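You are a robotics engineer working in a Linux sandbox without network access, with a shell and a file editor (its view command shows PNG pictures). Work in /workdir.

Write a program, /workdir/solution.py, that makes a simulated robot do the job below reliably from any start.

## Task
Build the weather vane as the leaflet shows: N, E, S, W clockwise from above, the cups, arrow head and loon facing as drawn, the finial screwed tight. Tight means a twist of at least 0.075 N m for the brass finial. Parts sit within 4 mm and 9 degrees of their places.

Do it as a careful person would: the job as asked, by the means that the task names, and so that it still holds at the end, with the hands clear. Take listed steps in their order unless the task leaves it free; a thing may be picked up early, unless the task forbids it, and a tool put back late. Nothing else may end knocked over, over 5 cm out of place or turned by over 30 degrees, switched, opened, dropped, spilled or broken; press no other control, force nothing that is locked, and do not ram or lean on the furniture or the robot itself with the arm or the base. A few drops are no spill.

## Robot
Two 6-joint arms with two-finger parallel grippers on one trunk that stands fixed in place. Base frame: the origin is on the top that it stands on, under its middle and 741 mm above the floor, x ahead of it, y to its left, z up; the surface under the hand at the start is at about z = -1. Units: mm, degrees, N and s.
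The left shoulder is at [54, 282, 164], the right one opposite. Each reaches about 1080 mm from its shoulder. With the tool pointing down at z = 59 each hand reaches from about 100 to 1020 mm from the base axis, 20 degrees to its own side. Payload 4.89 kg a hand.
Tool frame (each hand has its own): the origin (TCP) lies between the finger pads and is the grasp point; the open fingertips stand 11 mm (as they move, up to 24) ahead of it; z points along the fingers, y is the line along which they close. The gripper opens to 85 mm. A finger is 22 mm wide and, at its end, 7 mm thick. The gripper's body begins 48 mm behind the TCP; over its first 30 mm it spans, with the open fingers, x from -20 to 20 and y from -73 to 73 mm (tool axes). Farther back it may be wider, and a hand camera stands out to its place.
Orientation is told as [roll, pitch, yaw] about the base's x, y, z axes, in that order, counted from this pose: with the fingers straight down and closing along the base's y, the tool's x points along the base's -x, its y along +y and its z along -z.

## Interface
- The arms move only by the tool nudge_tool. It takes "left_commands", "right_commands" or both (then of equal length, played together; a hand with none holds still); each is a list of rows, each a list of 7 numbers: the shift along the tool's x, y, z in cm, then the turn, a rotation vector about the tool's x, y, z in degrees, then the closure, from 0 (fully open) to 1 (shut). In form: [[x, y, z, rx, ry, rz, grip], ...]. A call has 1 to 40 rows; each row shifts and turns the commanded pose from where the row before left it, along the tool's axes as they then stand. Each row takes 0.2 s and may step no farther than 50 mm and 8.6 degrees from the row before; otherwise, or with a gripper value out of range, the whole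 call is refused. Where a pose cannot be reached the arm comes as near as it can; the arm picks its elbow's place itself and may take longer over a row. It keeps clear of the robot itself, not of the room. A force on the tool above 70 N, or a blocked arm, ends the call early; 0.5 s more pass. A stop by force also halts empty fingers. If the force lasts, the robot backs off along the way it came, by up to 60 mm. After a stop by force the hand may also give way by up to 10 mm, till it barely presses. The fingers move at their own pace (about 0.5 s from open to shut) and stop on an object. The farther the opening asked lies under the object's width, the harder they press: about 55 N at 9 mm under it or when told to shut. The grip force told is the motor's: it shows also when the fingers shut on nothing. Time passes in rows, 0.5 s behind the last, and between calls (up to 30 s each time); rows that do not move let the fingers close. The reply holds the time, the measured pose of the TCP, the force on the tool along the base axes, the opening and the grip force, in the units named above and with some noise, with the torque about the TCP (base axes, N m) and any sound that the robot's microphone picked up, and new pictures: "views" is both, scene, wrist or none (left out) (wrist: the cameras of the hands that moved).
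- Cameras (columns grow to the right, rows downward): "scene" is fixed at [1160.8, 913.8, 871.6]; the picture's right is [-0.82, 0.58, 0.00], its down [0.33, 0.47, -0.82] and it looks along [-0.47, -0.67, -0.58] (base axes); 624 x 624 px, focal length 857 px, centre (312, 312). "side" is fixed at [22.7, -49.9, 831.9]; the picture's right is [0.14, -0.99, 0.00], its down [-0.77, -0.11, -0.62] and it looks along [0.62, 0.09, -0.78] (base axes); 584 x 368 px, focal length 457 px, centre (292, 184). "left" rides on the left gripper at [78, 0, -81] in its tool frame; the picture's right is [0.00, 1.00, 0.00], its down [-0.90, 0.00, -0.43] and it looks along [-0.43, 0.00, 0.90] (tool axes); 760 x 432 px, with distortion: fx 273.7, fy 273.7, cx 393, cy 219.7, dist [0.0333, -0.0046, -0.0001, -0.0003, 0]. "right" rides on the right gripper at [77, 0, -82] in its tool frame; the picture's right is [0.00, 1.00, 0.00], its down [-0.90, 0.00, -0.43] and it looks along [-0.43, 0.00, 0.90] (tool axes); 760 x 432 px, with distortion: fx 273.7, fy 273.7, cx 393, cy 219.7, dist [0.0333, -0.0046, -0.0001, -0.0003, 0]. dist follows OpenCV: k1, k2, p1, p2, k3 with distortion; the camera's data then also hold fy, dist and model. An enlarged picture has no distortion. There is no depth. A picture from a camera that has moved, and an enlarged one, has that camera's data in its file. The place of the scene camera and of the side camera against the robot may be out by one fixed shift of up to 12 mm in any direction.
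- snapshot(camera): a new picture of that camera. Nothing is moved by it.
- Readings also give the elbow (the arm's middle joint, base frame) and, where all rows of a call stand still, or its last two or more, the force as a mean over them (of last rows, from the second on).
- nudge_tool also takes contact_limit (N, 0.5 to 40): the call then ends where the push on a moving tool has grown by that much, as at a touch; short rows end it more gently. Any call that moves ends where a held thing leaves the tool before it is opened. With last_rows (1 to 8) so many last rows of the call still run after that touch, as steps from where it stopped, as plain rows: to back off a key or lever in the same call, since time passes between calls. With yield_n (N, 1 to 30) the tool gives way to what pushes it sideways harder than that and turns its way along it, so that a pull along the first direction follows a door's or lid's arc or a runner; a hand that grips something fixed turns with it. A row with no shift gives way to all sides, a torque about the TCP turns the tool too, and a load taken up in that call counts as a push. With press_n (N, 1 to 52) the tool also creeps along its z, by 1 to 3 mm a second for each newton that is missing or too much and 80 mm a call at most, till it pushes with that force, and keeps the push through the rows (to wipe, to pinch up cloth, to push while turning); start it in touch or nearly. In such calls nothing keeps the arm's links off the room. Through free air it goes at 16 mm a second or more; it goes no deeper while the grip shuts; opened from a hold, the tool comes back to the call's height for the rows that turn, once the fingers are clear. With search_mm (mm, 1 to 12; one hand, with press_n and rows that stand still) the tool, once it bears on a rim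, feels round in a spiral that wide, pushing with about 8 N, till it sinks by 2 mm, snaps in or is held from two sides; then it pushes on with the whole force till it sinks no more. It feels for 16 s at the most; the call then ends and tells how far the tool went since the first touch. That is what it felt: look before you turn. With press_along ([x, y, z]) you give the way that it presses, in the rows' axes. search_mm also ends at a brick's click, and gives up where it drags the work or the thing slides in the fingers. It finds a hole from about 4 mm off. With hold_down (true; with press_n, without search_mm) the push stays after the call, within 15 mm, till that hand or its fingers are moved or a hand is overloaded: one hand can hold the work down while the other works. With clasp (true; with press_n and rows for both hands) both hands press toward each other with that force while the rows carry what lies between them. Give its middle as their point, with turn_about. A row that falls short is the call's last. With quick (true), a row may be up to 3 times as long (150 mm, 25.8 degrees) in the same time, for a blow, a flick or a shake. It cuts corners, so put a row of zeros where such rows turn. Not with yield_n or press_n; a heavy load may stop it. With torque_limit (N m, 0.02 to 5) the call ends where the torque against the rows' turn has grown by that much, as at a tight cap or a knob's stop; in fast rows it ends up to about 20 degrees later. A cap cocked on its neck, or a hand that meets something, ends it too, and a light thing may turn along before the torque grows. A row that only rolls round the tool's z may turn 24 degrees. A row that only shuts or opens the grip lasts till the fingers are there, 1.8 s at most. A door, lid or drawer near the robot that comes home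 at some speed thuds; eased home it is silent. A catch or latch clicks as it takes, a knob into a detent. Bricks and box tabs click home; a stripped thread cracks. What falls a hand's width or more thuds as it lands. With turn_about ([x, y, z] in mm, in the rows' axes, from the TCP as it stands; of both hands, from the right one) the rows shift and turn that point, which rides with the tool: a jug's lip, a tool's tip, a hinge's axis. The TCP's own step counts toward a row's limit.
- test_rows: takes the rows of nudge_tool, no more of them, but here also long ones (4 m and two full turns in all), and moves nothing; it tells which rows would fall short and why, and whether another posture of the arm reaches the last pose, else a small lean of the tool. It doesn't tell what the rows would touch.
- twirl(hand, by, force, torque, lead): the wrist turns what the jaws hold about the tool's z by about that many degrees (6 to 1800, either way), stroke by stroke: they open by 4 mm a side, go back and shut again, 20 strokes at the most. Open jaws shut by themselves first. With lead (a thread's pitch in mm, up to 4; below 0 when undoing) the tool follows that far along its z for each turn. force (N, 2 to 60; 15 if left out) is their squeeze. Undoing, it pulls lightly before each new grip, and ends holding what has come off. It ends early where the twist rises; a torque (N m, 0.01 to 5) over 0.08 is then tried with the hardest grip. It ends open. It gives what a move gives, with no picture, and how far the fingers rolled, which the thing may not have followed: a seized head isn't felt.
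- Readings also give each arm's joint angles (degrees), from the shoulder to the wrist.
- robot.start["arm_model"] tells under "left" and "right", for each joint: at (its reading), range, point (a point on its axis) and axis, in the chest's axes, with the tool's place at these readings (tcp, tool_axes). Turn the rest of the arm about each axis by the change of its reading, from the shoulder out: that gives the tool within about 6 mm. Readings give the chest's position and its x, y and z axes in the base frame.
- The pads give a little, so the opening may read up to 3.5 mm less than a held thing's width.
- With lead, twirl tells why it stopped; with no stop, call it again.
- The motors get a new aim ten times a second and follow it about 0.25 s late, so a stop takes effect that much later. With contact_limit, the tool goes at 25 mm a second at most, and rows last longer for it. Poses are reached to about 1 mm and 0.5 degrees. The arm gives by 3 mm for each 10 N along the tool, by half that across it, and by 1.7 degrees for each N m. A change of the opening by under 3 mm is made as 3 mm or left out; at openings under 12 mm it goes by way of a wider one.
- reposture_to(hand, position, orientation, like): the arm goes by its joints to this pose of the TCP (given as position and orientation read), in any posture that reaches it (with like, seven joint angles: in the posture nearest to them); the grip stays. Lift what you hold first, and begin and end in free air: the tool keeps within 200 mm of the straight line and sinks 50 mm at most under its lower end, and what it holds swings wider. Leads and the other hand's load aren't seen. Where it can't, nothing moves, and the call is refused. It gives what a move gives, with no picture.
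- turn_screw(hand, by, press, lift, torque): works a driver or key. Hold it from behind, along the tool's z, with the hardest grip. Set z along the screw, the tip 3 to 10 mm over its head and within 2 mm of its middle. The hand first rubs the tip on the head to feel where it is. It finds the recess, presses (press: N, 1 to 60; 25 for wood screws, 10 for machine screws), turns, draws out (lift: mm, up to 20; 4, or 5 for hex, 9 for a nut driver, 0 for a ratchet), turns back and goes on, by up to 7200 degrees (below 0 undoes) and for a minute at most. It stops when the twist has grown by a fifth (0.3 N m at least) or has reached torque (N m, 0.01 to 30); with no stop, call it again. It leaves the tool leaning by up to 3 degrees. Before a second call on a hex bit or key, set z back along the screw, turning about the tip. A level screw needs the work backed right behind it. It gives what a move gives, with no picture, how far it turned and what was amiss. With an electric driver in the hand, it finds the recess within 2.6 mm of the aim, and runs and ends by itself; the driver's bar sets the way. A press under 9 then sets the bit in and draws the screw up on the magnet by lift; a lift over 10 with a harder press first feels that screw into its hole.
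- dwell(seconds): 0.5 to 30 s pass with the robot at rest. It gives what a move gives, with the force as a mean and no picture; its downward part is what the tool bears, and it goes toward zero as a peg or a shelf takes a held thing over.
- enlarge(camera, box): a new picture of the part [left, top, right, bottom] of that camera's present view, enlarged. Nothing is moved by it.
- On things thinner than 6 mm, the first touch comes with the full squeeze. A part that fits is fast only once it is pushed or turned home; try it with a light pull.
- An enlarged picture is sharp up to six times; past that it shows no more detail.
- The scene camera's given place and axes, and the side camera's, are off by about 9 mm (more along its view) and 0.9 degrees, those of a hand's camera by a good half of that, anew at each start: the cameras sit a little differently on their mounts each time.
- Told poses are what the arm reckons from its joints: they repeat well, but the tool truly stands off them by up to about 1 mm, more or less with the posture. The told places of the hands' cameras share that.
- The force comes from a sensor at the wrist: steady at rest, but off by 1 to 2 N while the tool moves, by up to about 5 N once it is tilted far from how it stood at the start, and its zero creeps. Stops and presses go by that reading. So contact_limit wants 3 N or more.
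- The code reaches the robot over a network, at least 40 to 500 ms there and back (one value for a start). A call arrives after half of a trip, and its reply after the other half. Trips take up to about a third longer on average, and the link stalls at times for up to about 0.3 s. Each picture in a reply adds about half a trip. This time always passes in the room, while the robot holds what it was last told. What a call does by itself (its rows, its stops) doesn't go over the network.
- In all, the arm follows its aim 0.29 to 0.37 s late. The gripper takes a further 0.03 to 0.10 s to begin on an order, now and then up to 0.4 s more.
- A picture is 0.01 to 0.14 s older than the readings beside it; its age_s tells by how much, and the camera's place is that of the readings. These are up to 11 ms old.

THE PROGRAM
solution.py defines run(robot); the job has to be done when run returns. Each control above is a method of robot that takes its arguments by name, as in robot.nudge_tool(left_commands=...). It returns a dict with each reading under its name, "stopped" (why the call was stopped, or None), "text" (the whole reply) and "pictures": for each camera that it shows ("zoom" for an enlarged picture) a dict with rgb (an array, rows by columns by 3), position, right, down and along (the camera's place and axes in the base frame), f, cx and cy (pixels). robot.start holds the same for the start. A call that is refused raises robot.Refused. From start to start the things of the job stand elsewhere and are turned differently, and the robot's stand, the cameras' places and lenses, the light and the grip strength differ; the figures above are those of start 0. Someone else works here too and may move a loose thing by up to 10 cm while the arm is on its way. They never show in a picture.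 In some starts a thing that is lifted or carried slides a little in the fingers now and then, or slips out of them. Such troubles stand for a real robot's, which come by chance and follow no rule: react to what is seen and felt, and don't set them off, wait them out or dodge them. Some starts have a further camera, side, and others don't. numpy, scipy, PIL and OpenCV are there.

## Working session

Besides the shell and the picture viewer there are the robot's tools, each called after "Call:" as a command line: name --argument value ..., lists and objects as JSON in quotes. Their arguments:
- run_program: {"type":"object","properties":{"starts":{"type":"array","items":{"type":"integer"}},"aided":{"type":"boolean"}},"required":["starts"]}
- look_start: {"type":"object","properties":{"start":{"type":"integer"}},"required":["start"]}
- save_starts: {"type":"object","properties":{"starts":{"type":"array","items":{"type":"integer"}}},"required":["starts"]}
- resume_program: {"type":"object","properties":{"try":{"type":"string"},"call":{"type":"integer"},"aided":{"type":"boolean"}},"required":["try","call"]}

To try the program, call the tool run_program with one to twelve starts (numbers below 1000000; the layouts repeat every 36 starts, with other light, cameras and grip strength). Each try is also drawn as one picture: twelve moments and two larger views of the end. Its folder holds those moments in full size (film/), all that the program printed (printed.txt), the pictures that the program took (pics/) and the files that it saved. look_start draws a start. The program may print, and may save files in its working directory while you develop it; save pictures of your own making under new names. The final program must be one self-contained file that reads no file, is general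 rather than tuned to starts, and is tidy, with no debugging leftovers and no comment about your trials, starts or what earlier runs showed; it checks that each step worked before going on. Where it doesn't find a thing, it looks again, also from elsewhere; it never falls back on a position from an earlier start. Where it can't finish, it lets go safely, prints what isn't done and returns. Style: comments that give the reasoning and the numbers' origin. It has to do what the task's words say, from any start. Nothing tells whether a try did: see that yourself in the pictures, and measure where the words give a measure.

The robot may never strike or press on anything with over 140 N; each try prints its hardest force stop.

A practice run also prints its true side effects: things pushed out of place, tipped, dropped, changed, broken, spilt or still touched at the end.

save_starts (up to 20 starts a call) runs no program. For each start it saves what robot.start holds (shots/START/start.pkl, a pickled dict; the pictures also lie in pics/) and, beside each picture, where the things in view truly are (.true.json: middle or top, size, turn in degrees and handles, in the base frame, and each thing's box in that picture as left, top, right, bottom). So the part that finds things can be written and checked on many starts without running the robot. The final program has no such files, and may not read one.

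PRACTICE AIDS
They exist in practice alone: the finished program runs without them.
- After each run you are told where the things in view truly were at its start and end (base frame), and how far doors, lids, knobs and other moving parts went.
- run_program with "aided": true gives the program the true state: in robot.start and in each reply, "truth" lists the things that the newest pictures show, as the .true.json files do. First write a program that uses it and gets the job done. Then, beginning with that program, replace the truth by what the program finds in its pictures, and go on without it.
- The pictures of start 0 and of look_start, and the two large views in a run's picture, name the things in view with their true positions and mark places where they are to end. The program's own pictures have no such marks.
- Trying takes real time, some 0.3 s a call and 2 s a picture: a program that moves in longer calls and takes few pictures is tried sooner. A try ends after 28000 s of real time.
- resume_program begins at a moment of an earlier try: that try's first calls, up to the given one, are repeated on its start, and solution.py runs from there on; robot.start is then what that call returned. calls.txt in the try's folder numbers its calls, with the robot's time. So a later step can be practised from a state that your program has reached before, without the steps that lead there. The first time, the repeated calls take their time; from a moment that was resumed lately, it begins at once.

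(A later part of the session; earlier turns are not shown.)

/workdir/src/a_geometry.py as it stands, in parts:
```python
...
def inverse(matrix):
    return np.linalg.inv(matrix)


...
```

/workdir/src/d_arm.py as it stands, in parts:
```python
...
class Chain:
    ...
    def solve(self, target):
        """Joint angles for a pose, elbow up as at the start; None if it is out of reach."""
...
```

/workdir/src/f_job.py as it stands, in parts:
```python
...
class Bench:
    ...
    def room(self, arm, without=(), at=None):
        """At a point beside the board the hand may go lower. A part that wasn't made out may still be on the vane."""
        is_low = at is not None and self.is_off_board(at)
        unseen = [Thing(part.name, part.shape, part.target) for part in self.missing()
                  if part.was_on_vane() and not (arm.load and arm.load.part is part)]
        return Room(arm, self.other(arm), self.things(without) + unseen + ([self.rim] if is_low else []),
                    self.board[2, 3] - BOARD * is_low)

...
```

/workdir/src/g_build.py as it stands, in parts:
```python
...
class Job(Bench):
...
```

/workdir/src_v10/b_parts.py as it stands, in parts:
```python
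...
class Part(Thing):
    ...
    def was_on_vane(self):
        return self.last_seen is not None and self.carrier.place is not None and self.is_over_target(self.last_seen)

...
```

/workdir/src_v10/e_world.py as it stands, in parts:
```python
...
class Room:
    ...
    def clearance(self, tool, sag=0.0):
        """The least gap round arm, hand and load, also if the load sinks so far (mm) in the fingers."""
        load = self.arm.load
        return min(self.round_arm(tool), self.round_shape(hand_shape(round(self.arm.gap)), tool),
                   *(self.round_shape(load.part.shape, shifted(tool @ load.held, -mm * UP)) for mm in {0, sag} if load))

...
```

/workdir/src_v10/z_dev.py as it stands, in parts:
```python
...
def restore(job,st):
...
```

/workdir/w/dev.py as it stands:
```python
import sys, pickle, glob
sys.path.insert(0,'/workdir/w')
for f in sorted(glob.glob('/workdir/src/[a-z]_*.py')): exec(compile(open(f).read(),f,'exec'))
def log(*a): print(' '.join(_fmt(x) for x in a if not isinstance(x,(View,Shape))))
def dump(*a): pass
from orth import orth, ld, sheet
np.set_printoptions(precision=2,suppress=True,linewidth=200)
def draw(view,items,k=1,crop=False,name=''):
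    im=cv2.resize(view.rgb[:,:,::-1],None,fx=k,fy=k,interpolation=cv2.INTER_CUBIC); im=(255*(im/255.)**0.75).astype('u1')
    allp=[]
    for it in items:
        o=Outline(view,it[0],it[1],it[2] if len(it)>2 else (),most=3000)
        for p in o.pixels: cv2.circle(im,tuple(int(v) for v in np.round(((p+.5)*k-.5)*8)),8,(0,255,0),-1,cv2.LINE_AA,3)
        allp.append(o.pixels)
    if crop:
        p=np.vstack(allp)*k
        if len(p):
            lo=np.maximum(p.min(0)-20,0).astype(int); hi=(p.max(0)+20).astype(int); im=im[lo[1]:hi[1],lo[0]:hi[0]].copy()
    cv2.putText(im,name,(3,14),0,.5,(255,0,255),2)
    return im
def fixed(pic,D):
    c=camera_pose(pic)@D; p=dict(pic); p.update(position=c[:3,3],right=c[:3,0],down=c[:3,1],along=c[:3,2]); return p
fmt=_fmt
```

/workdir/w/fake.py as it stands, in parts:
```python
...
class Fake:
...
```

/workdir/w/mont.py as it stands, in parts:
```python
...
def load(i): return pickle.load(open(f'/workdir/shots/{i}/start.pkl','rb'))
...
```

View /workdir/w/o.png

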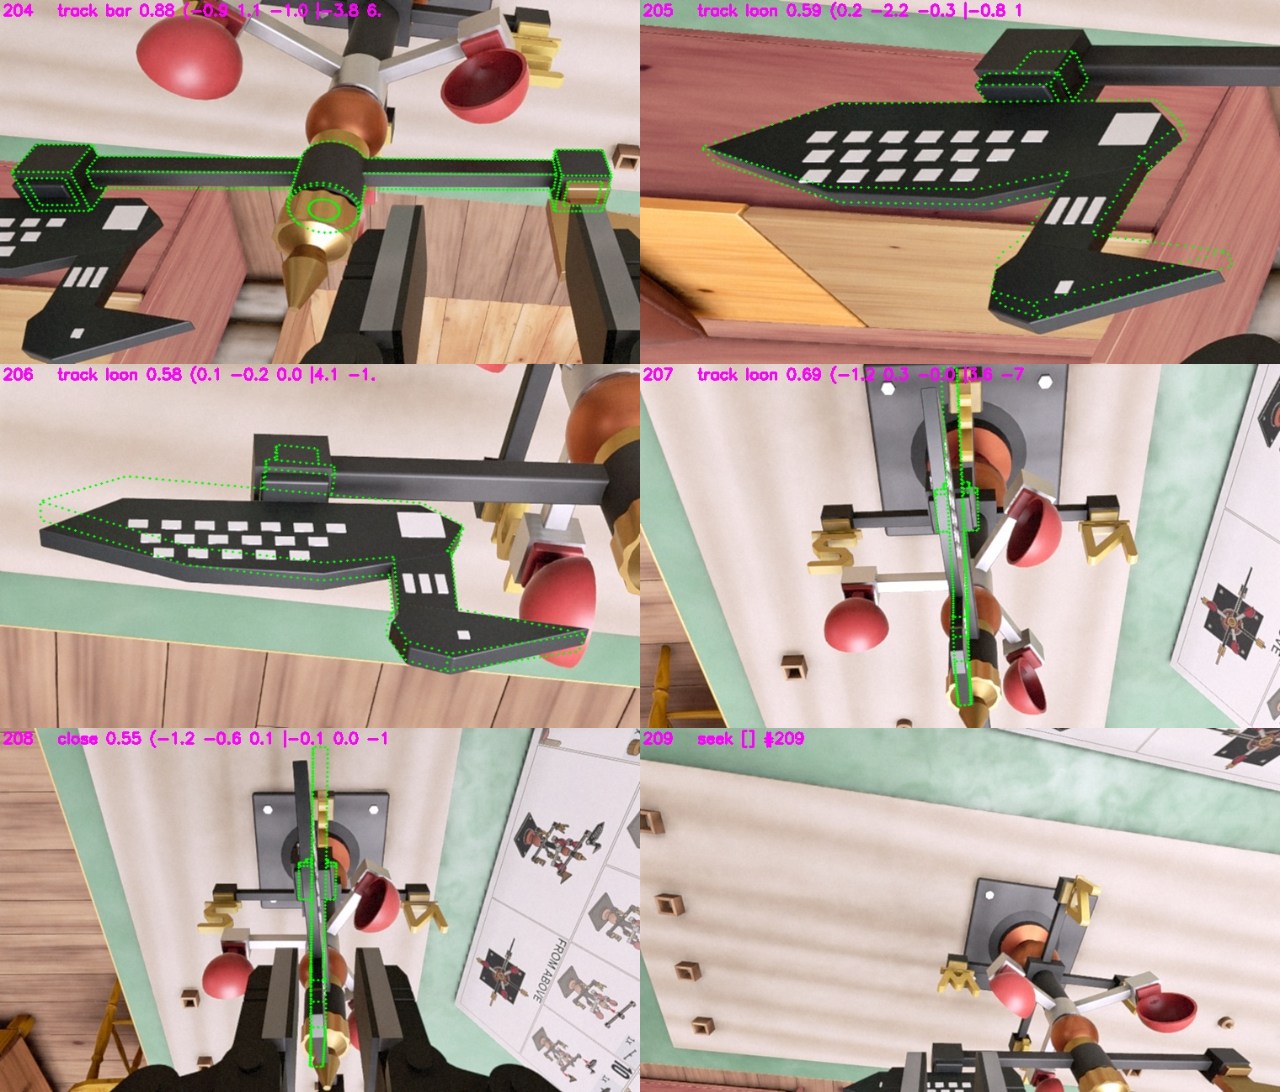

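```bash
cd /workdir && head -45 runs/037_start278/calls.txt | cut -c1-150; ls runs/037_start278/pics | head -30; cat src/c_vision.py
```

```text
1 4.0 s nudge_tool
2 8.0 s nudge_tool
3 8.2 s test_rows
4 10.7 s nudge_tool
5 10.8 s enlarge
6 11.5 s test_rows
7 13.4 s nudge_tool
8 13.4 s enlarge
9 14.0 s enlarge
10 14.3 s test_rows
11 15.6 s nudge_tool
12 15.7 s enlarge
13 15.8 s test_rows
14 19.2 s nudge_tool
15 19.2 s enlarge
16 19.4 s test_rows
17 21.3 s nudge_tool
18 21.3 s enlarge
19 21.6 s test_rows
20 29.1 s nudge_tool
21 29.2 s enlarge
22 29.4 s test_rows
23 31.9 s nudge_tool
24 31.9 s enlarge
25 32.9 s test_rows
26 38.0 s nudge_tool
27 38.0 s enlarge
28 38.7 s test_rows
29 41.2 s nudge_tool
30 41.4 s test_rows
31 44.8 s nudge_tool
32 44.9 s enlarge
33 45.0 s test_rows
34 48.3 s nudge_tool
35 48.4 s enlarge
36 48.5 s test_rows
37 50.5 s nudge_tool
38 50.5 s enlarge
39 50.8 s test_rows
40 57.9 s nudge_tool
41 57.9 s enlarge
42 58.1 s test_rows
43 60.6 s nudge_tool
44 60.6 s enlarge
45 61.5 s test_rows
000_left.json
000_left.png
000_right.json
000_right.png
000_scene.json
000_scene.png
000_side.json
000_side.png
006_zoom.json
006_zoom.png
010_zoom.json
010_zoom.png
011_zoom.json
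011_zoom.png
014_zoom.json
014_zoom.png
018_zoom.json
018_zoom.png
021_zoom.json
021_zoom.png
025_zoom.json
025_zoom.png
028_zoom.json
028_zoom.png
032_zoom.json
032_zoom.png
038_zoom.json
038_zoom.png
041_zoom.json
041_zoom.png


# ------------------------------------------------------------------------------------------------
# Seeing: a shape's edges are fitted to the edges in enlarged pictures
# ------------------------------------------------------------------------------------------------

def camera_pose(picture):
    """The told pose of a picture's camera: its axes are right, down and along."""
    axes = np.column_stack([picture["right"], picture["down"], picture["along"]])
    matrix = pose(picture["position"])
    matrix[:3, :3] = Rotation.from_matrix(axes).as_matrix()
    return matrix


class View:
    """An enlarged picture (these have no distortion) and the pose of its camera.

    Edges count as matching if they lie within `slack` mm of where they are expected; their
    strength is multiplied by `gain`.
    """

    def __init__(self, picture, mounting_error=np.eye(4), slack=0.45, gain=1.0):
        self.slack, self.gain = slack, gain
        self.rgb = np.asarray(picture["rgb"])
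        self.told = camera_pose(picture)
        self.camera = self.told @ mounting_error
        self.focal = float(picture["f"])
        self.centre = np.array([picture["cx"], picture["cy"]], float) - 0.5
        self.size = np.array(self.rgb.shape[1::-1])
        self._edges = {}

    def pixels(self, points, camera=None):
        local = carry(inverse(self.camera if camera is None else camera), points)
        return self.centre + self.focal * local[..., :2] / np.maximum(local[..., 2:], 1.0)

    def covered(self, shapes):
        """The mask of the pixels that these (shape, pose) pairs cover."""
        mask = np.zeros(self.size[::-1], np.uint8)
        for shape, place in shapes:
            for solid in shape.solids:
                corners = np.clip(self.pixels(carry(place, solid)), -1e4, 1e4).astype(np.int32)
                cv2.fillConvexPoly(mask, cv2.convexHull(corners), 1)
        return mask

    def px_per_mm(self, point):
        return self.focal / max(carry(inverse(self.camera), point)[2], 1.0)

    def edges(self, blur):
        """Colour gradient as strength * (cos, sin) of twice its angle, so that its sign drops out."""
        if blur not in self._edges:
            # The root lifts the faint edges between the faces of black parts.
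            image = cv2.GaussianBlur(np.sqrt(self.rgb.astype(np.float32) * 255 + 1000), (0, 0), blur)
            gx, gy = (cv2.Sobel(image, -1, *order, scale=self.gain * blur / 8) for order in ((1, 0), (0, 1)))
            xx, yy, xy = (gx * gx).sum(2), (gy * gy).sum(2), (gx * gy).sum(2)
            self._edges[blur] = np.dstack([xx - yy, 2 * xy]) / np.sqrt(xx + yy + 1e-3)[..., None]
        return self._edges[blur]


class Outline:
    """The edge points of a placed shape that a view shows, with their pixels and edge normals.

    `screens` are the (shape, pose) pairs of other things that may stand in front of it.
    """

    def __init__(self, view, shape, place, screens=(), camera=None, most=500, framed=True):
        camera = view.camera if camera is None else camera
        eye = carry(inverse(place), camera[:3, 3])
        front1 = ((eye - shape.points) * shape.n1).sum(1) > 0
        front2 = ((eye - shape.points) * shape.n2).sum(1) > 0
        index = np.flatnonzero((front1 != front2) | (shape.sharp & front1))
        stride = 1 + len(index) // most
        index = index[::stride]
        index = index[~shape.hides(shape.points[index], eye)]
        whole = max(len(index), 1)
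        world = carry(place, shape.points[index])
        pixels = view.pixels(world, camera)
        shown = ((pixels > 3) & (pixels < view.size - 4)).all(1) | (not framed)
        for screen, where in screens:
            local = inverse(where)
            shown[shown] = ~screen.hides(carry(local, world[shown]), carry(local, camera[:3, 3]))
        index, world, self.pixels = index[shown], world[shown], pixels[shown]
        run = view.pixels(world + shape.tangents[index] @ place[:3, :3].T, camera) - self.pixels
        stretch = np.linalg.norm(run, axis=1) + 1e-9
        self.points = shape.points[index]
        self.normals = run[:, ::-1] * (1, -1) / stretch[:, None]
        self.doubled = np.column_stack([self.normals[:, 0] ** 2 - self.normals[:, 1] ** 2,
                                        2 * self.normals[:, 0] * self.normals[:, 1]])
        # An edge between two visible faces may have no contrast, so it counts half.
        self.weights = shape.lengths[index] * stretch * np.where(front1[index] == front2[index], 0.5, 1)
        self.length = stride * self.weights.sum() / view.px_per_mm(carry(place, shape.middle))
        self.weights /= self.weights.mean() if len(index) else 1
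        self.shown = len(index) / whole

    def profiles(self, view, offsets, blur):
        """Edge strength across each point, at these pixel offsets along its normal."""
        if not len(self.pixels):
            return np.zeros((0, len(offsets)))
        at = (self.pixels[:, None] + offsets[:, None] * self.normals[:, None]).astype(np.float32)
        sampled = cv2.remap(view.edges(blur), at[..., 0], at[..., 1], cv2.INTER_LINEAR)
        return np.maximum((sampled * self.doubled[:, None]).sum(2), 0)


EDGE = 4.0  # strength that counts as half an edge: grain and wood give under 2, outlines 10 to 40


def adjust(sights, start, spread, reaches):
    """Fit numbers on which poses depend, so that the shapes' edges fall on those in the pictures.

    A sight is (view, shape, screens, poses), where poses(numbers) gives the shape's pose and the
    camera's. `spread` tells how far each number may be from its start, and `reaches` how far
    (mm) edges are sought in each round.
    """
    start, spread = np.asarray(start, float), np.asarray(spread, float)
    numbers = start.copy()
    for reach in reaches:
        found = []
        for view, shape, screens, poses in sights:
            place, camera = poses(numbers)
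            outline = Outline(view, shape, place, screens, camera)
            zoom = view.px_per_mm(carry(place, shape.middle))
            span = int(np.clip(2 * max(reach, view.slack / 2) * zoom, 4, 90))
            profile = outline.profiles(view, np.arange(-span, span + 1.0), 2 if span > 16 else 1)
            before, mid, after = profile[:, :-2], profile[:, 1:-1], profile[:, 2:]
            peak = (mid >= before) & (mid > after)
            offset = np.arange(1 - span, span) + np.where(
                peak, (after - before) / (2 * (2 * mid - before - after) + 1e-6), 0)
            strength = peak * mid ** 2 / (mid ** 2 + EDGE ** 2) * np.minimum(mid / 25, 1) ** 0.3
            found.append((view, poses, outline, offset, strength, zoom))
        for width in (reach, reach * 0.7, reach * 0.5):
            normal, pull = np.diag(1 / spread ** 2), (start - numbers) / spread ** 2
            for view, poses, outline, offset, strength, zoom in found:
                def across(trial):
                    place, camera = poses(trial)
                    moved = view.pixels(carry(place, outline.points), camera) - outline.pixels
                    return (moved * outline.normals).sum(1)

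                now = across(numbers)
                slopes = np.column_stack([(across(numbers + 0.01 * way) - now) / 0.01
                                          for way in np.diag(spread)]) / spread
                sigma = max(width * zoom, view.slack / 3 * zoom, 1.0)
                liking = strength * np.exp(-0.5 * ((offset - now[:, None]) / sigma) ** 2)
                best = np.arange(len(now)), liking.argmax(1)
                # Neighbouring points share their errors, hence the generous 2 px of noise each.
                weight = outline.weights * liking[best] / (4 + sigma ** 2)
                normal += slopes.T @ (slopes * weight[:, None])
                pull += slopes.T @ (weight * (offset[best] - now))
            numbers += np.linalg.solve(normal, pull)
    return numbers


def edges_along(view, shape, place, screens):
    """A placed shape's outline, and how strong the picture's edge is at each of its points."""
    outline = Outline(view, shape, place, screens)
    slack = max(view.slack * view.px_per_mm(carry(place, shape.middle)), 1.0)
    return outline, outline.profiles(view, np.linspace(-slack, slack, 7), 1).max(1)


def agreement(view, shape, place, screens=()):
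    """The share (0 to 1) of a placed shape's visible edges that the picture shows too."""
    outline, strength = edges_along(view, shape, place, screens)
    if outline.shown < 0.15:
        return 0.0
    return float(np.average(strength ** 2 / (strength ** 2 + EDGE ** 2), weights=outline.weights))


def narrowing(first, last=0.3):
    """Reaches that shrink from round to round."""
    return [reach for reach in (15, 12, 10, 8, 6, 4, 3, 2, 1, 0.5, 0.3) if last <= reach <= first]


def refine(sights, shape, place, spread, reaches=narrowing(2), frame=None):
    """The best pose near `place`, and its agreement. Here a sight is (view, screens).

    `spread` holds three shifts and three turns in `frame` (else: the base's axes at the place).
    """
    frame = pose(place[:3, 3]) if frame is None else frame
    local = inverse(frame) @ place

    def moved(numbers):
        return frame @ pose(numbers[:3], numbers[3:]) @ local

    place = moved(adjust([(view, shape, screens, lambda numbers, view=view: (moved(numbers), view.camera))
                          for view, screens in sights], np.zeros(6), np.maximum(spread, 1e-3), reaches))
    return place, np.mean([agreement(view, shape, place, screens) for view, screens in sights])


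def evidence(sights, shape, place, score):
    """How many mm of edge a pose explains beyond chance. Agreement alone would favour poses that show few edges."""
    if place is None:
        return -np.inf
    return (score - 0.35) * sum(Outline(view, shape, place, screens).length for view, screens in sights)


def best_fit(sights, shape, places, spread, reaches=narrowing(2), frame=None):
    return max((refine(sights, shape, place, spread, reaches, frame) for place in places),
               key=lambda fit: evidence(sights, shape, *fit), default=(None, 0.0))


def confirm(sight, shape, places, spread, reaches=narrowing(2)):
    """The best pose near these. One view tells little of a small part's turn, so that must fit clearly better."""
    unturned = best_fit([sight], shape, places, (*spread[:5], 0), reaches)
    free = best_fit([sight], shape, places, spread, reaches)
    return free if free[1] > unturned[1] + (0.04 if shape.radius < 50 else -0.04) else unturned


def candidates(view, shape, rests, spots, known=(), tolerance=2.5, most=3, apart=180):
    """The poses that fit best of all (rest pose, shifted to one of the spots), best first.

    The picture's edges are sorted into eight directions and widened by the tolerance (mm), so
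    that a coarse grid of spots and turns is enough. What belongs to the `known` (shape, pose)
    pairs, or lies outside the picture, counts as a poor match. The poses found lie 15 mm, or
    `apart` degrees, from one another.
    """
    middles = view.pixels(spots + carry(rests[0], shape.middle))
    spots = spots[((middles > 0) & (middles < view.size)).all(1)]
    if not len(spots):
        return []
    edges = view.edges(1)
    strength = np.linalg.norm(edges, axis=2) + 1e-6
    disc = cv2.getStructuringElement(
        cv2.MORPH_ELLIPSE, (2 * int(tolerance * view.px_per_mm(spots.mean(0)) + 0.5) + 1,) * 2)
    taken = cv2.dilate(view.covered(known), disc) > 0
    maps = np.full((8, view.size[1] + 2, view.size[0] + 2), 0.3, np.float32)
    for k, way in enumerate(circle(1, 0, 8)[:, :2].astype(np.float32)):
        match = np.maximum(edges @ way / strength, 0) ** 2 * strength ** 2 / (strength ** 2 + 4 * EDGE ** 2)
        match[taken] = 0
        maps[k, 1:-1, 1:-1] = np.maximum(0.7 * cv2.dilate(match, disc) + 0.3 * match, 0.3 * taken)
    to_camera = inverse(view.camera)
    # Within a cell of 150 mm a shape shows much the same edges.
    cell = np.unique((spots - spots.min(0))[:, :2] // 150, axis=0, return_inverse=True)[1].ravel()
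    scores = np.zeros((len(rests), len(spots)), np.float32)
    for inside in (np.flatnonzero(cell == k) for k in range(cell.max() + 1)):
        centre = spots[inside].mean(0)
        shifts = ((spots[inside] - centre) @ to_camera[:3, :3].T).astype(np.float32)
        for turn, rest in enumerate(rests):
            outline = Outline(view, shape, shifted(rest, centre), most=120, framed=False)
            local = carry(to_camera @ shifted(rest, centre), outline.points).astype(np.float32)
            x, y, depth = (local[:, k] + shifts[:, k, None] for k in range(3))
            depth = np.maximum(depth, 1)
            column, row = (np.clip(view.focal * a / depth + view.centre[k] + 1.5, 0, view.size[k] + 1).astype(int)
                           for k, a in enumerate((x, y)))
            way = np.round(np.arctan2(*outline.doubled.T[::-1]) * 4 / np.pi).astype(int) % 8
            scores[turn, inside] = maps[way, row, column] @ outline.weights / max(len(way), 1)
    found, axes = [], np.array(rests)[:, :3, :3]
    for _ in range(most):
        turn, spot = np.unravel_index(scores.argmax(), scores.shape)
        found.append((scores[turn, spot], shifted(rests[turn], spots[spot])))
        alike = (axes * axes[turn]).sum((1, 2)) > 2 * np.cos(np.radians(apart)) + 0.999
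        scores[np.ix_(alike, np.linalg.norm(spots - spots[spot], axis=1) < 15)] = 0
    return found


def strangers(view, area, reach, known):
    """The spots where something stands out that isn't among the known (shape, pose) pairs.

    They lie within the reach (x, y) of a frame that is level with the board and turned like it.
    """
    def morph(image, how, *size):
        return cv2.morphologyEx(image.astype(np.uint8), how, np.ones(size), borderValue=0)

    x, y = (np.arange(-side - 30, side + 31, 1.5) for side in reach)
    offsets = np.stack(np.broadcast_arrays(x, y[:, None], 0), -1)
    columns, rows = np.moveaxis(view.pixels(carry(area, offsets)).astype(np.float32), -1, 0)
    from_above = cv2.remap(view.rgb, columns, rows, cv2.INTER_LINEAR)
    hidden = cv2.remap(view.covered(known), columns, rows, cv2.INTER_NEAREST, borderValue=1)
    contrast = np.linalg.norm(cv2.morphologyEx(from_above, cv2.MORPH_GRADIENT, np.ones((3, 3))), axis=2)
    contrast[morph(hidden, cv2.MORPH_DILATE, 7, 7) > 0] = 0
    # Grain and shadows change by under 40 levels in 3 mm, a part's edges by about 100. So do the
    # edges of board and table, but these run straight on for 70 mm and more.
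    wide = morph(contrast > 30, cv2.MORPH_DILATE, 3, 3)
    contrast[(morph(wide, cv2.MORPH_OPEN, 1, 45) | morph(wide, cv2.MORPH_OPEN, 45, 1)) > 0] = 0
    bodies = morph(morph(contrast > 45, cv2.MORPH_CLOSE, 15, 15), cv2.MORPH_OPEN, 7, 7)
    middles = [offsets[round(row), round(column)] for column, row in cv2.connectedComponentsWithStats(bodies)[3][1:]]
    return [carry(area, middle) for middle in middles if (np.abs(middle[:2]) < reach).all()]


def turns_of(shape, rest, fold, tolerance=2.5):
    """A rest pose turned about the vertical, in steps that move no point by over twice the tolerance."""
    fold = fold if abs(rest[2, 2]) > 0.99 else 1
    if fold == 0:
        return [rest]
    radius = np.linalg.norm(carry(rest, shape.corners)[:, :2], axis=1).max()
    count = int(np.ceil(np.pi * radius / tolerance / fold))
    return [spin(360 * k / fold / count) @ rest for k in range(count)]
```

```bash
cd /workdir && cat runs/037_start278/pics/014_zoom.json; echo; ls runs/037_start278/pics | grep png | head -22; ls w; sed -n 1,40p w/t20.py; ls shots | tr '\n' ' '
```

```text
{"position": [449.7, -1.5, 454.5], "right": [0.0012, 1.0, -0.0003], "down": [0.9014, -0.0009, 0.433], "along": [0.433, -0.0008, -0.9014], "f": 894.5, "cx": 370.1, "cy": 518.6, "age_s": 0.036}
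000_left.png
000_right.png
000_scene.png
000_side.png
006_zoom.png
010_zoom.png
011_zoom.png
014_zoom.png
018_zoom.png
021_zoom.png
025_zoom.png
028_zoom.png
032_zoom.png
038_zoom.png
041_zoom.png
045_zoom.png
049_zoom.png
052_zoom.png
056_zoom.png
059_zoom.png
063_zoom.png
069_zoom.png
D18.pkl
dev.py
dims.py
drops.py
e50.py
e51.py
e52.py
e53.py
e54.py
e55.py
e56.py
e57.py
e62.py
e63.py
e80.py
e81.py
e82.py
e83.py
e84.py
e85.py
ed.py
fake.py
g.png
leaf.pkl
leaf36.pkl
leaflet.png
lf.py
lf2.py
lib0.py
m1.py
m10.py
m2.py
m3.py
m4.py
m5.py
m6.py
m7.py
m8.py
m9.py
mont.py
mont0.png
mont1.png
mont2.png
o.png
o1.png
o2.png
o3.png
orth.py
out
parts7.pkl
rect.py
sheet.py
show.sh
sim.py
sv.py
t1.py
t10.py
t11.py
t2.py
t20.py
t21.py
t22.py
t3.py
t4.py
t40.py
t41.py
t42.py
t43.py
t44.py
t5.py
t6.py
t61.py
t62.py
t63.py
t64.py
t65.py
t7.py
t70.py
t71.py
t72.py
t73.py
t8.py
t9.py
tab.py
vs.py
vv.py
x1.py
x2.py
x3.py
x9.py
from dev import *
import re
def getview(d,n):
    v,p=pickle.load(open(f'{d}/v{n:03d}.pkl','rb')); V=View.__new__(View); V.gain=1.0; V.__dict__.update(v); V._edges={}; return V,p
if __name__=='__main__':
  for run in sys.argv[1:]:
    d=glob.glob(f'/workdir/runs/{run}*')[0]; st=pickle.load(open(sorted(glob.glob(d+'/state*.pkl'))[0],'rb')); s=st['scale']
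    D={x.name:x for x in designs()}
    for l in open(d+'/log.txt'):
        m=re.match(r'plan (.*) (left|right) tilts.*pinch (.*)',l)
        if m: name,side,pinch=m[1],m[2],eval(m[3])
        m=re.match(r'  held (\S+) .*\) (\S+) #(\d+)',l)
        if m:
            V,p=getview(d,int(m[3])); place=p[-1]; tool=V.told@inverse(st['mount'][side=='left']); sh=Shape(D[name].solids,D[name].rims,s)
            frame=tool@pose(pinch); sights=[(V,[(fingers_shape(round(float(m[2]))),tool)])]; out=[]
            for shifts,turns in (([0],(0,8,-8)),((0,8,-8),(0,12,-12,24,-24))):
                starts=[frame@pose((x,0,z),(0,t,0))@inverse(frame)@place for x,z,t in product(shifts,shifts,turns)]
                sl,b=best_fit(sights,sh,starts,(4,1,4,1.5,8,3),narrowing(6),frame); out.append('%.2f '%b+fmt(inverse(frame)@sl@inverse(place)@frame))
            print('%-10s'%name,m[1],*out,m[3])
0 1 10 11 12 13 14 15 16 17 18 19 2 20 21 22 23 24 25 26 27 28 29 3 30 31 32 33 34 35 4 5 6 7 8 9 
```

Call:
save_starts --starts '[270,271,272,273,274,275,276,277,278,279,280,281]'

```text
shots/270: start.pkl, pics/000_scene.true.json, pics/000_right.true.json, pics/000_left.true.json, pics/000_side.true.json
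shots/271: start.pkl, pics/000_scene.true.json, pics/000_right.true.json, pics/000_left.true.json, pics/000_side.true.json
shots/272: start.pkl, pics/000_scene.true.json, pics/000_right.true.json, pics/000_left.true.json, pics/000_side.true.json
shots/273: start.pkl, pics/000_scene.true.json, pics/000_right.true.json, pics/000_left.true.json, pics/000_side.true.json
shots/274: start.pkl, pics/000_scene.true.json, pics/000_right.true.json, pics/000_left.true.json, pics/000_side.true.json
shots/275: start.pkl, pics/000_scene.true.json, pics/000_right.true.json, pics/000_left.true.json, pics/000_side.true.json
shots/276: start.pkl, pics/000_scene.true.json, pics/000_right.true.json, pics/000_left.true.json, pics/000_side.true.json
shots/277: start.pkl, pics/000_scene.true.json, pics/000_right.true.json, pics/000_left.true.json, pics/000_side.true.json
shots/278: start.pkl, pics/000_scene.true.json, pics/000_right.true.json, pics/000_left.true.json, pics/000_side.true.json
shots/279: start.pkl, pics/000_scene.true.json, pics/000_right.true.json, pics/000_left.true.json, pics/000_side.true.json
shots/280: start.pkl, pics/000_scene.true.json, pics/000_right.true.json, pics/000_left.true.json, pics/000_side.true.json
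shots/281: start.pkl, pics/000_scene.true.json, pics/000_right.true.json, pics/000_left.true.json, pics/000_side.true.json
```

```bash
cd /workdir && cat w/dev.py | head -30; python3 - <<'E'
import json
t=json.load(open('shots/278/pics/000_scene.true.json'))
t=t if isinstance(t,list) else t.get('things',t)
print([x for x in t if 'foot' in str(x)][:1])
E
cat > w/cal.py <<'E'
from dev import *
import json
from PIL import Image
def pics(d):
    out=[]
    for f in sorted(glob.glob(d+'/pics/*_zoom.json'),key=lambda f:int(f.split('/')[-1].split('_')[0]))[:16]:
        p=json.load(open(f)); p['rgb']=np.array(Image.open(f[:-4]+'png').convert('RGB')); p['file']=f; out.append(p)
    return out
def truth(n):
    t=json.load(open(f'/workdir/shots/{n}/pics/000_scene.true.json')); t=t if isinstance(t,list) else t.get('things',t)
    return [x for x in t if 'foot' in str(x)][0]
if __name__=='__main__':
    d=glob.glob(f'/workdir/runs/{sys.argv[1]}*')[0]; P=pics(d)
    for p in P: print(p['file'][-13:],p['position'],p['along'],p['right'],p['f'])
    ims=[cv2.resize(p['rgb'][:,:,::-1],(506,288)) for p in P[3:8]+P[9:14]]+[np.zeros((288,506,3),'u1')]*2
    ims=ims[:5]+ims[10:11]+ims[5:10]+ims[11:]
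    cv2.imwrite('/workdir/w/o.png',np.vstack([np.hstack(ims[k:k+3]) for k in range(0,12,3)]))
E
cd w && python3 cal.py 037_start278
```

```text
import sys, pickle, glob
sys.path.insert(0,'/workdir/w')
for f in sorted(glob.glob('/workdir/src/[a-z]_*.py')): exec(compile(open(f).read(),f,'exec'))
def log(*a): print(' '.join(_fmt(x) for x in a if not isinstance(x,(View,Shape))))
def dump(*a): pass
from orth import orth, ld, sheet
np.set_printoptions(precision=2,suppress=True,linewidth=200)
def draw(view,items,k=1,crop=False,name=''):
    im=cv2.resize(view.rgb[:,:,::-1],None,fx=k,fy=k,interpolation=cv2.INTER_CUBIC); im=(255*(im/255.)**0.75).astype('u1')
    allp=[]
    for it in items:
        o=Outline(view,it[0],it[1],it[2] if len(it)>2 else (),most=3000)
        for p in o.pixels: cv2.circle(im,tuple(int(v) for v in np.round(((p+.5)*k-.5)*8)),8,(0,255,0),-1,cv2.LINE_AA,3)
        allp.append(o.pixels)
    if crop:
        p=np.vstack(allp)*k
        if len(p):
            lo=np.maximum(p.min(0)-20,0).astype(int); hi=(p.max(0)+20).astype(int); im=im[lo[1]:hi[1],lo[0]:hi[0]].copy()
    cv2.putText(im,name,(3,14),0,.5,(255,0,255),2)
    return im
def fixed(pic,D):
    c=camera_pose(pic)@D; p=dict(pic); p.update(position=c[:3,3],right=c[:3,0],down=c[:3,1],along=c[:3,2]); return p
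fmt=_fmt
[{'name': 'weather vane foot', 'centre': [511.0, -5.0, 123.0], 'size': [130.0, 130.0, 232.0], 'yaw': 83.0, 'tilt': 0, 'foot_top_z': [7.0, 240.0], 'box': [307, 212, 415, 356]}]
006_zoom.json [370.6, -98.5, 590.5] [-0.2217, -0.0054, -0.9752] [-0.0072, 1.0, -0.0039] 329.5
010_zoom.json [371.7, 0.2, 488.4] [0.4261, 0.0031, -0.9046] [0.0017, 1.0, 0.0043] 587.2
011_zoom.json [371.5, 0.1, 488.4] [0.4274, 0.0039, -0.9041] [0.0017, 1.0, 0.0051] 942.3
014_zoom.json [449.7, -1.5, 454.5] [0.433, -0.0008, -0.9014] [0.0012, 1.0, -0.0003] 894.5
018_zoom.json [505.7, -140.3, 428.5] [0.001, 0.4331, -0.9014] [-1.0, -0.0003, -0.0012] 685.4
021_zoom.json [623.3, -203.8, 364.4] [-0.3875, 0.6654, -0.6381] [-0.8654, -0.501, 0.0032] 507.3
025_zoom.json [436.8, 119.8, 429.3] [0.2131, -0.3754, -0.902] [0.866, 0.4999, -0.0035] 641.8
028_zoom.json [506.8, 45.2, 456.1] [-0.0048, 0.4126, -0.9109] [1.0, 0.0014, -0.0046] 709.9
032_zoom.json [370.3, -100.9, 591.1] [-0.2154, 0.001, -0.9765] [-0.0023, 1.0, 0.0015] 327.0
038_zoom.json [451.6, -2.7, 432.7] [0.4254, 0.0009, -0.905] [-0.0016, 1.0, 0.0003] 861.4
041_zoom.json [509.4, 136.6, 406.8] [-0.0034, -0.4313, -0.9021] [1.0, 0.0015, -0.0044] 655.5
045_zoom.json [625.2, 199.3, 342.8] [-0.3812, -0.6667, -0.6405] [0.8665, -0.4991, 0.0038] 496.8
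049_zoom.json [439.2, -123.9, 408.0] [0.2096, 0.3678, -0.906] [-0.8675, 0.4976, 0.0012] 628.0
052_zoom.json [509.1, -49.4, 434.9] [-0.0033, -0.4127, -0.9109] [-1.0, 0.003, 0.0022] 689.0
056_zoom.json [1168.8, 582.6, 1134.5] [-0.4324, -0.4422, -0.7858] [-0.7149, 0.6992, 0.0] 2523.1
059_zoom.json [463.8, 278.6, 442.1] [0.5742, 0.0032, -0.8187] [-0.0035, 1.0, 0.0014] 593.8
```

View /workdir/w/o.png

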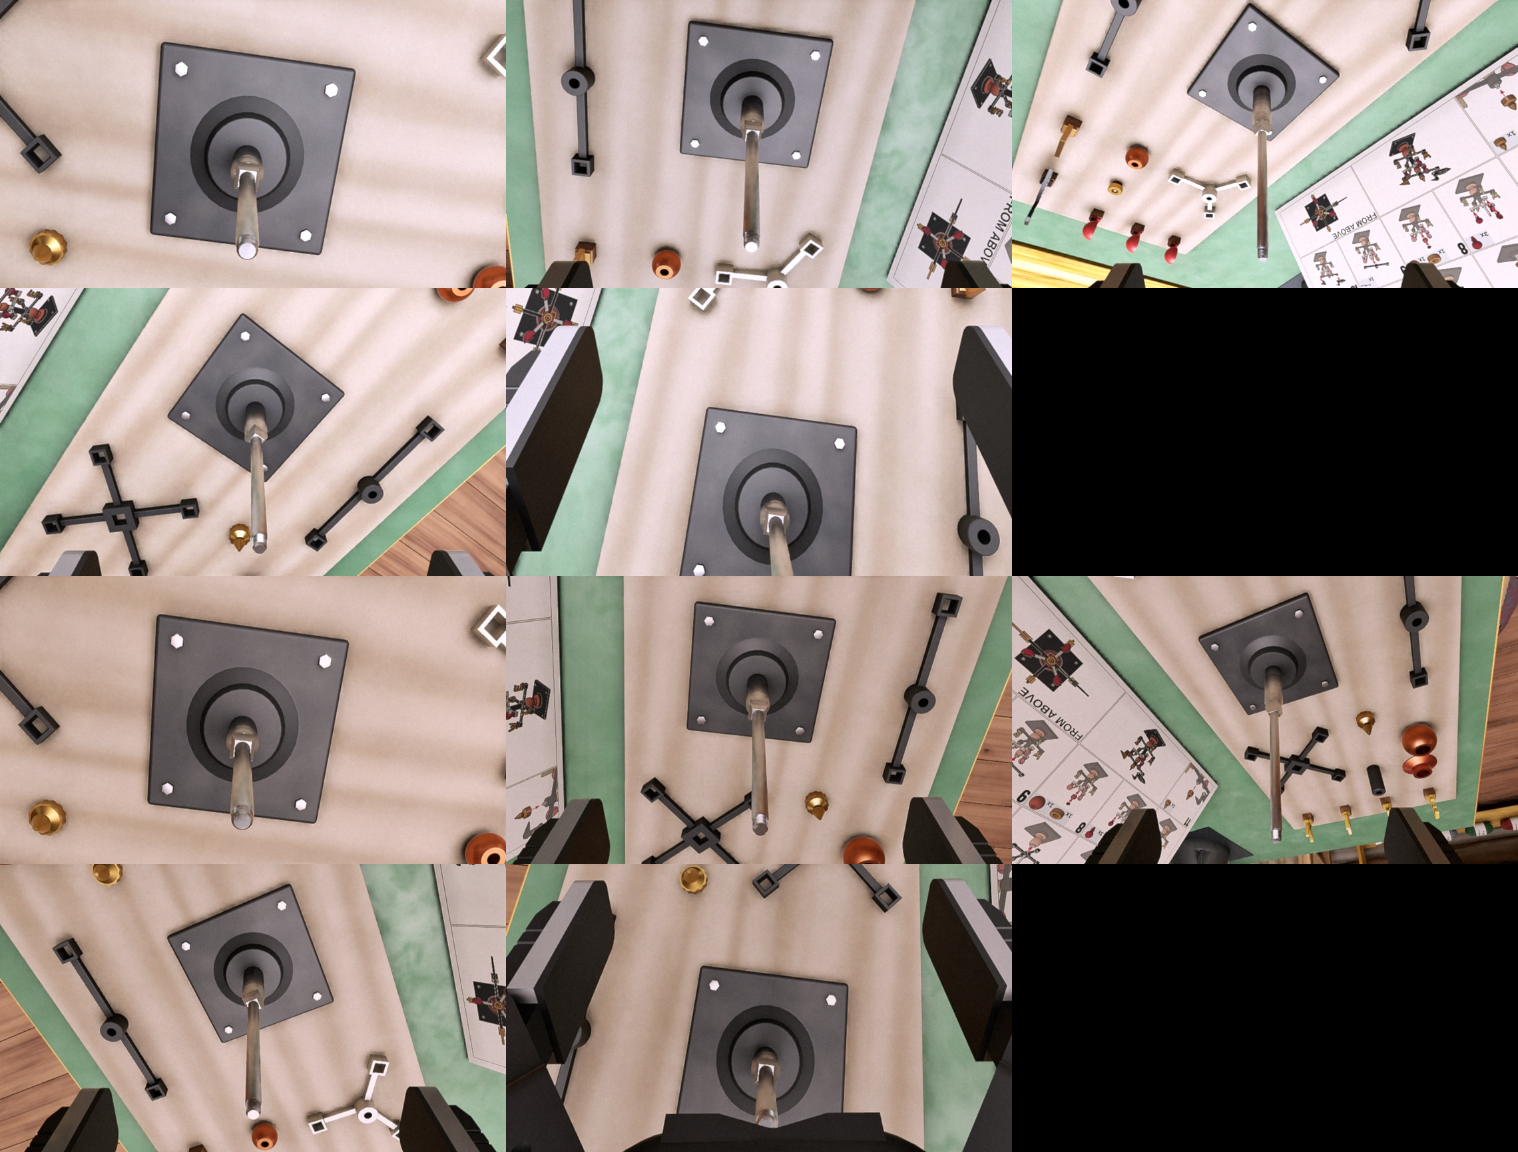

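```bash
cd /workdir && sed -n '1075,1152p' runs/037_start278/calls.txt | awk '{printf "%s %s %s; ", $1,$2,substr($0,index($0,$4),60)} END{print ""}'; cat w/fake.py | head -60; grep -h '^cal' runs/03[45]_*/log.txt | awk '{print $7,$8,$9,$10,$12,$13,$14,$15,$16,$17}' | tr -d '[]' | paste - - | awk '{printf "d(%.1f %.1f %.1f %.2f) R(%s %s %s | %s %s %s) L(%s %s %s | %s %s %s)\n",$11-$1,$12-$2,$13-$3,$14-$4,$5,$6,$7,$8,$9,$10,$15,$16,$17,$18,$19,$20}'
```

```text
1075 1670.5 enlarge; 1076 1674.2 dwell; 1077 1674.4 test_rows; 1078 1677.5 nudge_tool; 1079 1677.6 enlarge; 1080 1677.8 test_rows; 1081 1683.1 nudge_tool; 1082 1683.2 enlarge; 1083 1683.5 test_rows; 1084 1690.0 nudge_tool; 1085 1690.2 test_rows; 1086 1696.0 nudge_tool; 1087 1696.0 enlarge; 1088 1696.2 test_rows; 1089 1699.1 nudge_tool; 1090 1699.1 enlarge; 1091 1729.3 test_rows; 1092 1733.8 nudge_tool; 1093 1734.0 test_rows; 1094 1737.3 nudge_tool; 1095 1737.3 enlarge; 1096 1737.9 test_rows; 1097 1741.2 nudge_tool; 1098 1741.5 enlarge; 1099 1742.0 test_rows; 1100 1745.7 nudge_tool; 1101 1745.8 enlarge; 1102 1775.8 test_rows; 1103 1783.1 nudge_tool; 1104 1786.7 dwell; 1105 1786.9 test_rows; 1106 1790.0 nudge_tool; 1107 1790.0 enlarge; 1108 1790.3 test_rows; 1109 1795.6 nudge_tool; 1110 1795.6 enlarge; 1111 1795.9 test_rows; 1112 1802.4 nudge_tool; 1113 1802.7 test_rows; 1114 1808.4 nudge_tool; 1115 1808.5 enlarge; 1116 1808.6 test_rows; 1117 1811.7 nudge_tool; 1118 1811.8 enlarge; 1119 1841.9 test_rows; 1120 1847.1 nudge_tool; 1121 1847.3 test_rows; 1122 1850.6 nudge_tool; 1123 1850.6 enlarge; 1124 1855.0 test_rows; 1125 1862.2 nudge_tool; 1126 1865.7 dwell; 1127 1866.0 test_rows; 1128 1867.1 nudge_tool; 1129 1870.6 dwell; 1130 1870.8 test_rows; 1131 1876.2 nudge_tool; 1132 1876.2 enlarge; 1133 1876.4 test_rows; 1134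 1881.7 nudge_tool; 1135 1881.8 enlarge; 1136 1882.1 test_rows; 1137 1888.7 nudge_tool; 1138 1888.9 test_rows; 1139 1895.5 nudge_tool; 1140 1895.5 enlarge; 1141 1895.7 test_rows; 1142 1898.8 nudge_tool; 1143 1898.9 enlarge; 1144 1929.0 test_rows; 1145 1933.3 nudge_tool; 1146 1933.4 test_rows; 1147 1936.8 nudge_tool; 1148 1936.8 enlarge; 1149 1941.0 test_rows; 1150 1948.4 nudge_tool; 1151 1952.0 dwell; 1152 1952.9 test_rows; 
from dev import *
class Fake:
    def __init__(s,i): s.start=pickle.load(open(f'/workdir/shots/{i}/start.pkl','rb'))
def setarm(arm,tool):
    arm.tool=tool; arm.angles=arm.chain.solve(tool); assert arm.angles is not None
Lf=pickle.load(open('/workdir/w/leaf36.pkl','rb'))
def bench(i):
    b=Bench(Fake(i)); F,s,P,_=Lf[i]; b.scale=s; b.board=F
    b.foot=Thing('foot',Shape(foot_solids(),scale=s,step=2),F); b.leaflet=Thing('leaflet',Shape(leaflet_solids(),scale=s,step=6),P)
    for a in b.arms: setarm(a,b.parking(a))
    return b
def terms(room,tool):
    a=room.arm.chain.solve(tool)
    if a is None: return None
    L=room.arm.chain.limbs(a); c,r=L[:,:3],L[:,3]
    return round((room.tree.query(c)[0]-r).min()), round(((cdist(c,room.other[:,:3])-room.other[:,3]).min(1)-r).min())
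def load(run,n):
    st=pickle.load(open(glob.glob(f'/workdir/runs/{run}*')[0]+f'/state{n}.pkl','rb'))
    j=Job(Fake(int(run.split('start')[1])%36)); restore(j,st)
    for a,(m,o,t) in zip(j.arms,st['arms']): setarm(a,t); a.gap=o
    return j
def simstate(tag,n):
    st=pickle.load(open(f'/tmp/sim/{tag}/state{n}.pkl','rb'))
    j=Job(Fake(int(tag.split('_')[0]))); restore(j,st)
    for a,(m,o,t),g in zip(j.arms,st['arms'],st['gaps']): setarm(a,t); a.gap=g; a.reaches=lambda p:True
    return j
d(-0.2 -0.5 -0.2 -0.04) R(0.68 -5.27 8.30 | -0.45 -0.30 -0.21) L(-2.60 -1.73 4.58 | -0.20 0.50 0.34)
d(1.3 1.0 -0.3 -0.15) R(-1.51 -0.52 -0.33 | 0.36 -0.48 -0.25) L(3.66 2.94 7.59 | 0.22 0.18 0.16)
d(0.2 0.7 0.2 -0.14) R(2.58 3.50 10.28 | -0.27 0.17 -0.37) L(-2.64 2.38 6.49 | 0.20 0.35 -0.33)
d(0.2 0.1 0.1 0.06) R(0.15 -4.76 -5.60 | -0.24 -0.43 -0.06) L(-4.18 -4.98 -10.27 | -0.18 0.07 -0.54)
d(0.2 -0.5 0.4 -0.04) R(-1.69 -0.93 0.85 | 0.12 -0.23 -0.34) L(-0.81 0.43 -1.58 | 0.03 0.08 -0.23)
d(0.2 -0.6 0.2 -0.02) R(1.86 -2.24 6.25 | 0.27 0.06 -0.13) L(-2.77 -2.46 -8.40 | -0.23 0.07 -0.40)
d(0.3 0.0 0.1 0.04) R(4.74 -5.72 -2.71 | 0.12 -0.24 0.81) L(-4.58 -3.76 12.73 | 0.65 0.22 -0.10)
d(-1.0 0.1 -0.0 0.11) R(1.89 -2.84 -8.30 | 0.25 0.15 -0.19) L(-0.13 4.98 -8.00 | -0.15 0.10 0.62)
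d(-0.1 -0.4 0.3 -0.03) R(-4.01 -6.50 1.20 | -0.05 0.75 0.61) L(8.28 -1.81 -1.30 | -0.22 -0.13 0.16)
d(-0.3 -0.2 0.2 0.08) R(-3.08 5.75 -7.80 | 0.20 -0.48 0.42) L(-2.25 -3.47 -0.45 | -0.29 0.30 0.15)
d(1.3 0.4 -0.3 0.15) R(-3.06 -1.13 3.83 | -0.06 -0.41 0.10) L(-1.26 -1.79 5.26 | -0.50 0.03 0.24)
d(1.2 0.1 -0.1 0.10) R(-0.23 -1.78 8.02 | -0.12 0.24 -0.47) L(0.04 -1.33 7.99 | 0.44 0.46 -0.29)
d(-0.3 -0.3 0.4 0.06) R(-3.35 -2.44 -1.97 | -0.27 -0.01 0.29) L(-1.36 -1.53 -1.15 | 0.02 0.11 -0.17)
d(-0.1 -0.9 0.0 -0.05) R(-1.33 -5.32 -1.51 | 0.25 -0.20 -0.43) L(-1.69 -8.67 5.31 | 0.27 0.54 0.12)
d(1.9 0.9 -0.4 0.15) R(4.79 -2.83 -2.24 | -0.20 -0.01 0.01) L(-5.74 -0.71 4.26 | -0.07 -0.21 -0.51)
d(0.1 0.0 -0.3 0.05) R(5.69 -3.26 -7.90 | -0.25 0.14 -0.15) L(1.48 0.40 -2.10 | -0.76 0.32 -0.19)
d(0.2 -0.8 0.2 -0.11) R(-3.15 3.12 10.12 | 0.29 -0.24 0.05) L(0.18 -0.96 9.05 | 0.62 0.06 0.08)
d(-0.4 0.4 -0.3 -0.03) R(1.51 -9.39 0.65 | -0.69 -0.12 0.13) L(-0.86 1.72 2.21 | 0.21 0.48 1.09)
d(0.3 -0.4 0.4 -0.07) R(0.76 -1.86 1.21 | 0.33 -0.41 0.43) L(-5.64 0.66 -8.89 | 0.45 -0.26 0.14)
d(-0.6 -0.6 0.4 0.06) R(-2.72 -4.11 0.40 | 0.32 0.36 0.29) L(-4.46 0.99 -7.61 | 0.27 0.22 0.34)
d(-0.0 -0.3 0.1 -0.05) R(-5.97 0.28 1.18 | 0.28 -0.27 0.17) L(-1.87 -0.32 -0.30 | 0.11 -0.46 -0.16)
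d(-0.1 -0.3 0.3 0.19) R(1.55 -4.17 -1.69 | -0.10 0.64 0.36) L(-4.40 1.30 -10.02 | -0.55 -0.07 -0.01)
d(0.5 -0.6 -0.2 0.04) R(-3.26 0.92 6.03 | -0.43 -0.23 0.07) L(2.31 5.24 -5.30 | 0.22 0.03 -0.03)
d(0.6 -1.0 0.3 0.00) R(-2.94 3.81 2.59 | 0.13 0.10 0.60) L(-1.07 2.69 -1.16 | -0.44 -0.05 0.16)
```

```bash
cd /workdir/w && cat > t80.py <<'E'
from fake import *
import json
for n in ('17_1075','17_1103','17_1125','17_1128','17_1150'):
    st=pickle.load(open(f'/workdir/runs/037_start278/state{n}.pkl','rb'))
    j=Job(Fake(278)); restore(j,st)
    for a,(m,o,t),g in zip(j.arms,st['arms'],st['gaps']): a.tool=t; a.angles=a.chain.solve(t); a.gap=g
    a=j.right; print(n,fmt(inverse(j.board)@a.tool),fmt(a.tool),a.angles,a.gap,a.opening, 'clear',j.room(a).clearance(a.tool) if a.angles is not None else None)
    loon=j.parts[15]; print('  loon',loon.place is None,loon.was_on_vane(),fmt(inverse(loon.target)@loon.last_seen),'bar',fmt(inverse(j.board)@j.parts[14].place))
E
python3 t80.py; ls ../runs/037_start278/pics | grep png | sort -n | tail -22 | tr '\n' ' '
```

```text
17_1075 (-93.8 1.1 300.5 |180.0 4.4 179.7) (495.5 -95.7 308.8 |-180.0 4.4 -97.8) [ 20.61   3.14  92.97  98.22  86.13 -61.52] 17.2 16.960876839906355 clear 20.0
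  loon True False (-2.1 -1.0 -6.5 |3.6 -3.4 -2.1) bar (-1.7 4.1 198.3 |-3.8 3.1 3.3)
17_1103 (-119.8 -95.2 227.7 |-176.2 22.5 178.4) (587.5 -134.1 236.0 |-176.2 22.5 -99.1) [  7.14   7.43 104.17 122.08  69.63 -71.12] 17.2 16.960876839906355 clear 20.0
  loon True False (-2.1 -1.0 -6.5 |3.6 -3.4 -2.1) bar (-1.7 4.1 198.3 |-3.8 3.1 3.3)
17_1125 (-80.1 -74.1 234.0 |-179.0 20.0 -142.2) (571.8 -92.0 242.3 |-179.0 20.0 -59.7) [  12.06   15.15   88.84   98.49   70.72 -109.  ] 32.8 16.960876839906355 clear 20.0
  loon True False (-2.1 -1.0 -6.5 |3.6 -3.4 -2.1) bar (-1.7 4.1 198.3 |-3.8 3.1 3.3)
17_1128 (-85.2 -40.7 290.9 |-178.7 19.9 -142.2) (538.0 -92.7 299.2 |-178.7 19.9 -59.7) [  12.71    9.39   87.62   92.07   70.66 -108.2 ] 32.8 16.960876839906355 clear 20.0
  loon True False (-2.1 -1.0 -6.5 |3.6 -3.4 -2.1) bar (-1.7 4.1 198.3 |-3.8 3.1 3.3)
17_1150 (-80.6 -91.3 210.3 |177.9 19.7 -142.9) (588.8 -94.7 218.6 |177.9 19.7 -60.4) [  11.94   19.38   86.02   97.1    71.95 -109.35] 32.8 16.960876839906355 clear 20.0
  loon True False (-2.1 -1.0 -6.5 |3.6 -3.4 -2.1) bar (-1.7 4.1 198.3 |-3.8 3.1 3.3)
1121_zoom.png 1124_zoom.png 1127_zoom.png 1133_zoom.png 1137_zoom.png 1140_zoom.png 1145_zoom.png 1148_zoom.png 1153_zoom.png 1156_zoom.png 1160_zoom.png 1166_zoom.png 1169_zoom.png 1174_zoom.png 1177_zoom.png 1183_zoom.png 1192_zoom.png 1195_zoom.png 1200_zoom.png 1203_zoom.png 1208_zoom.png 1226_zoom.png 
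```

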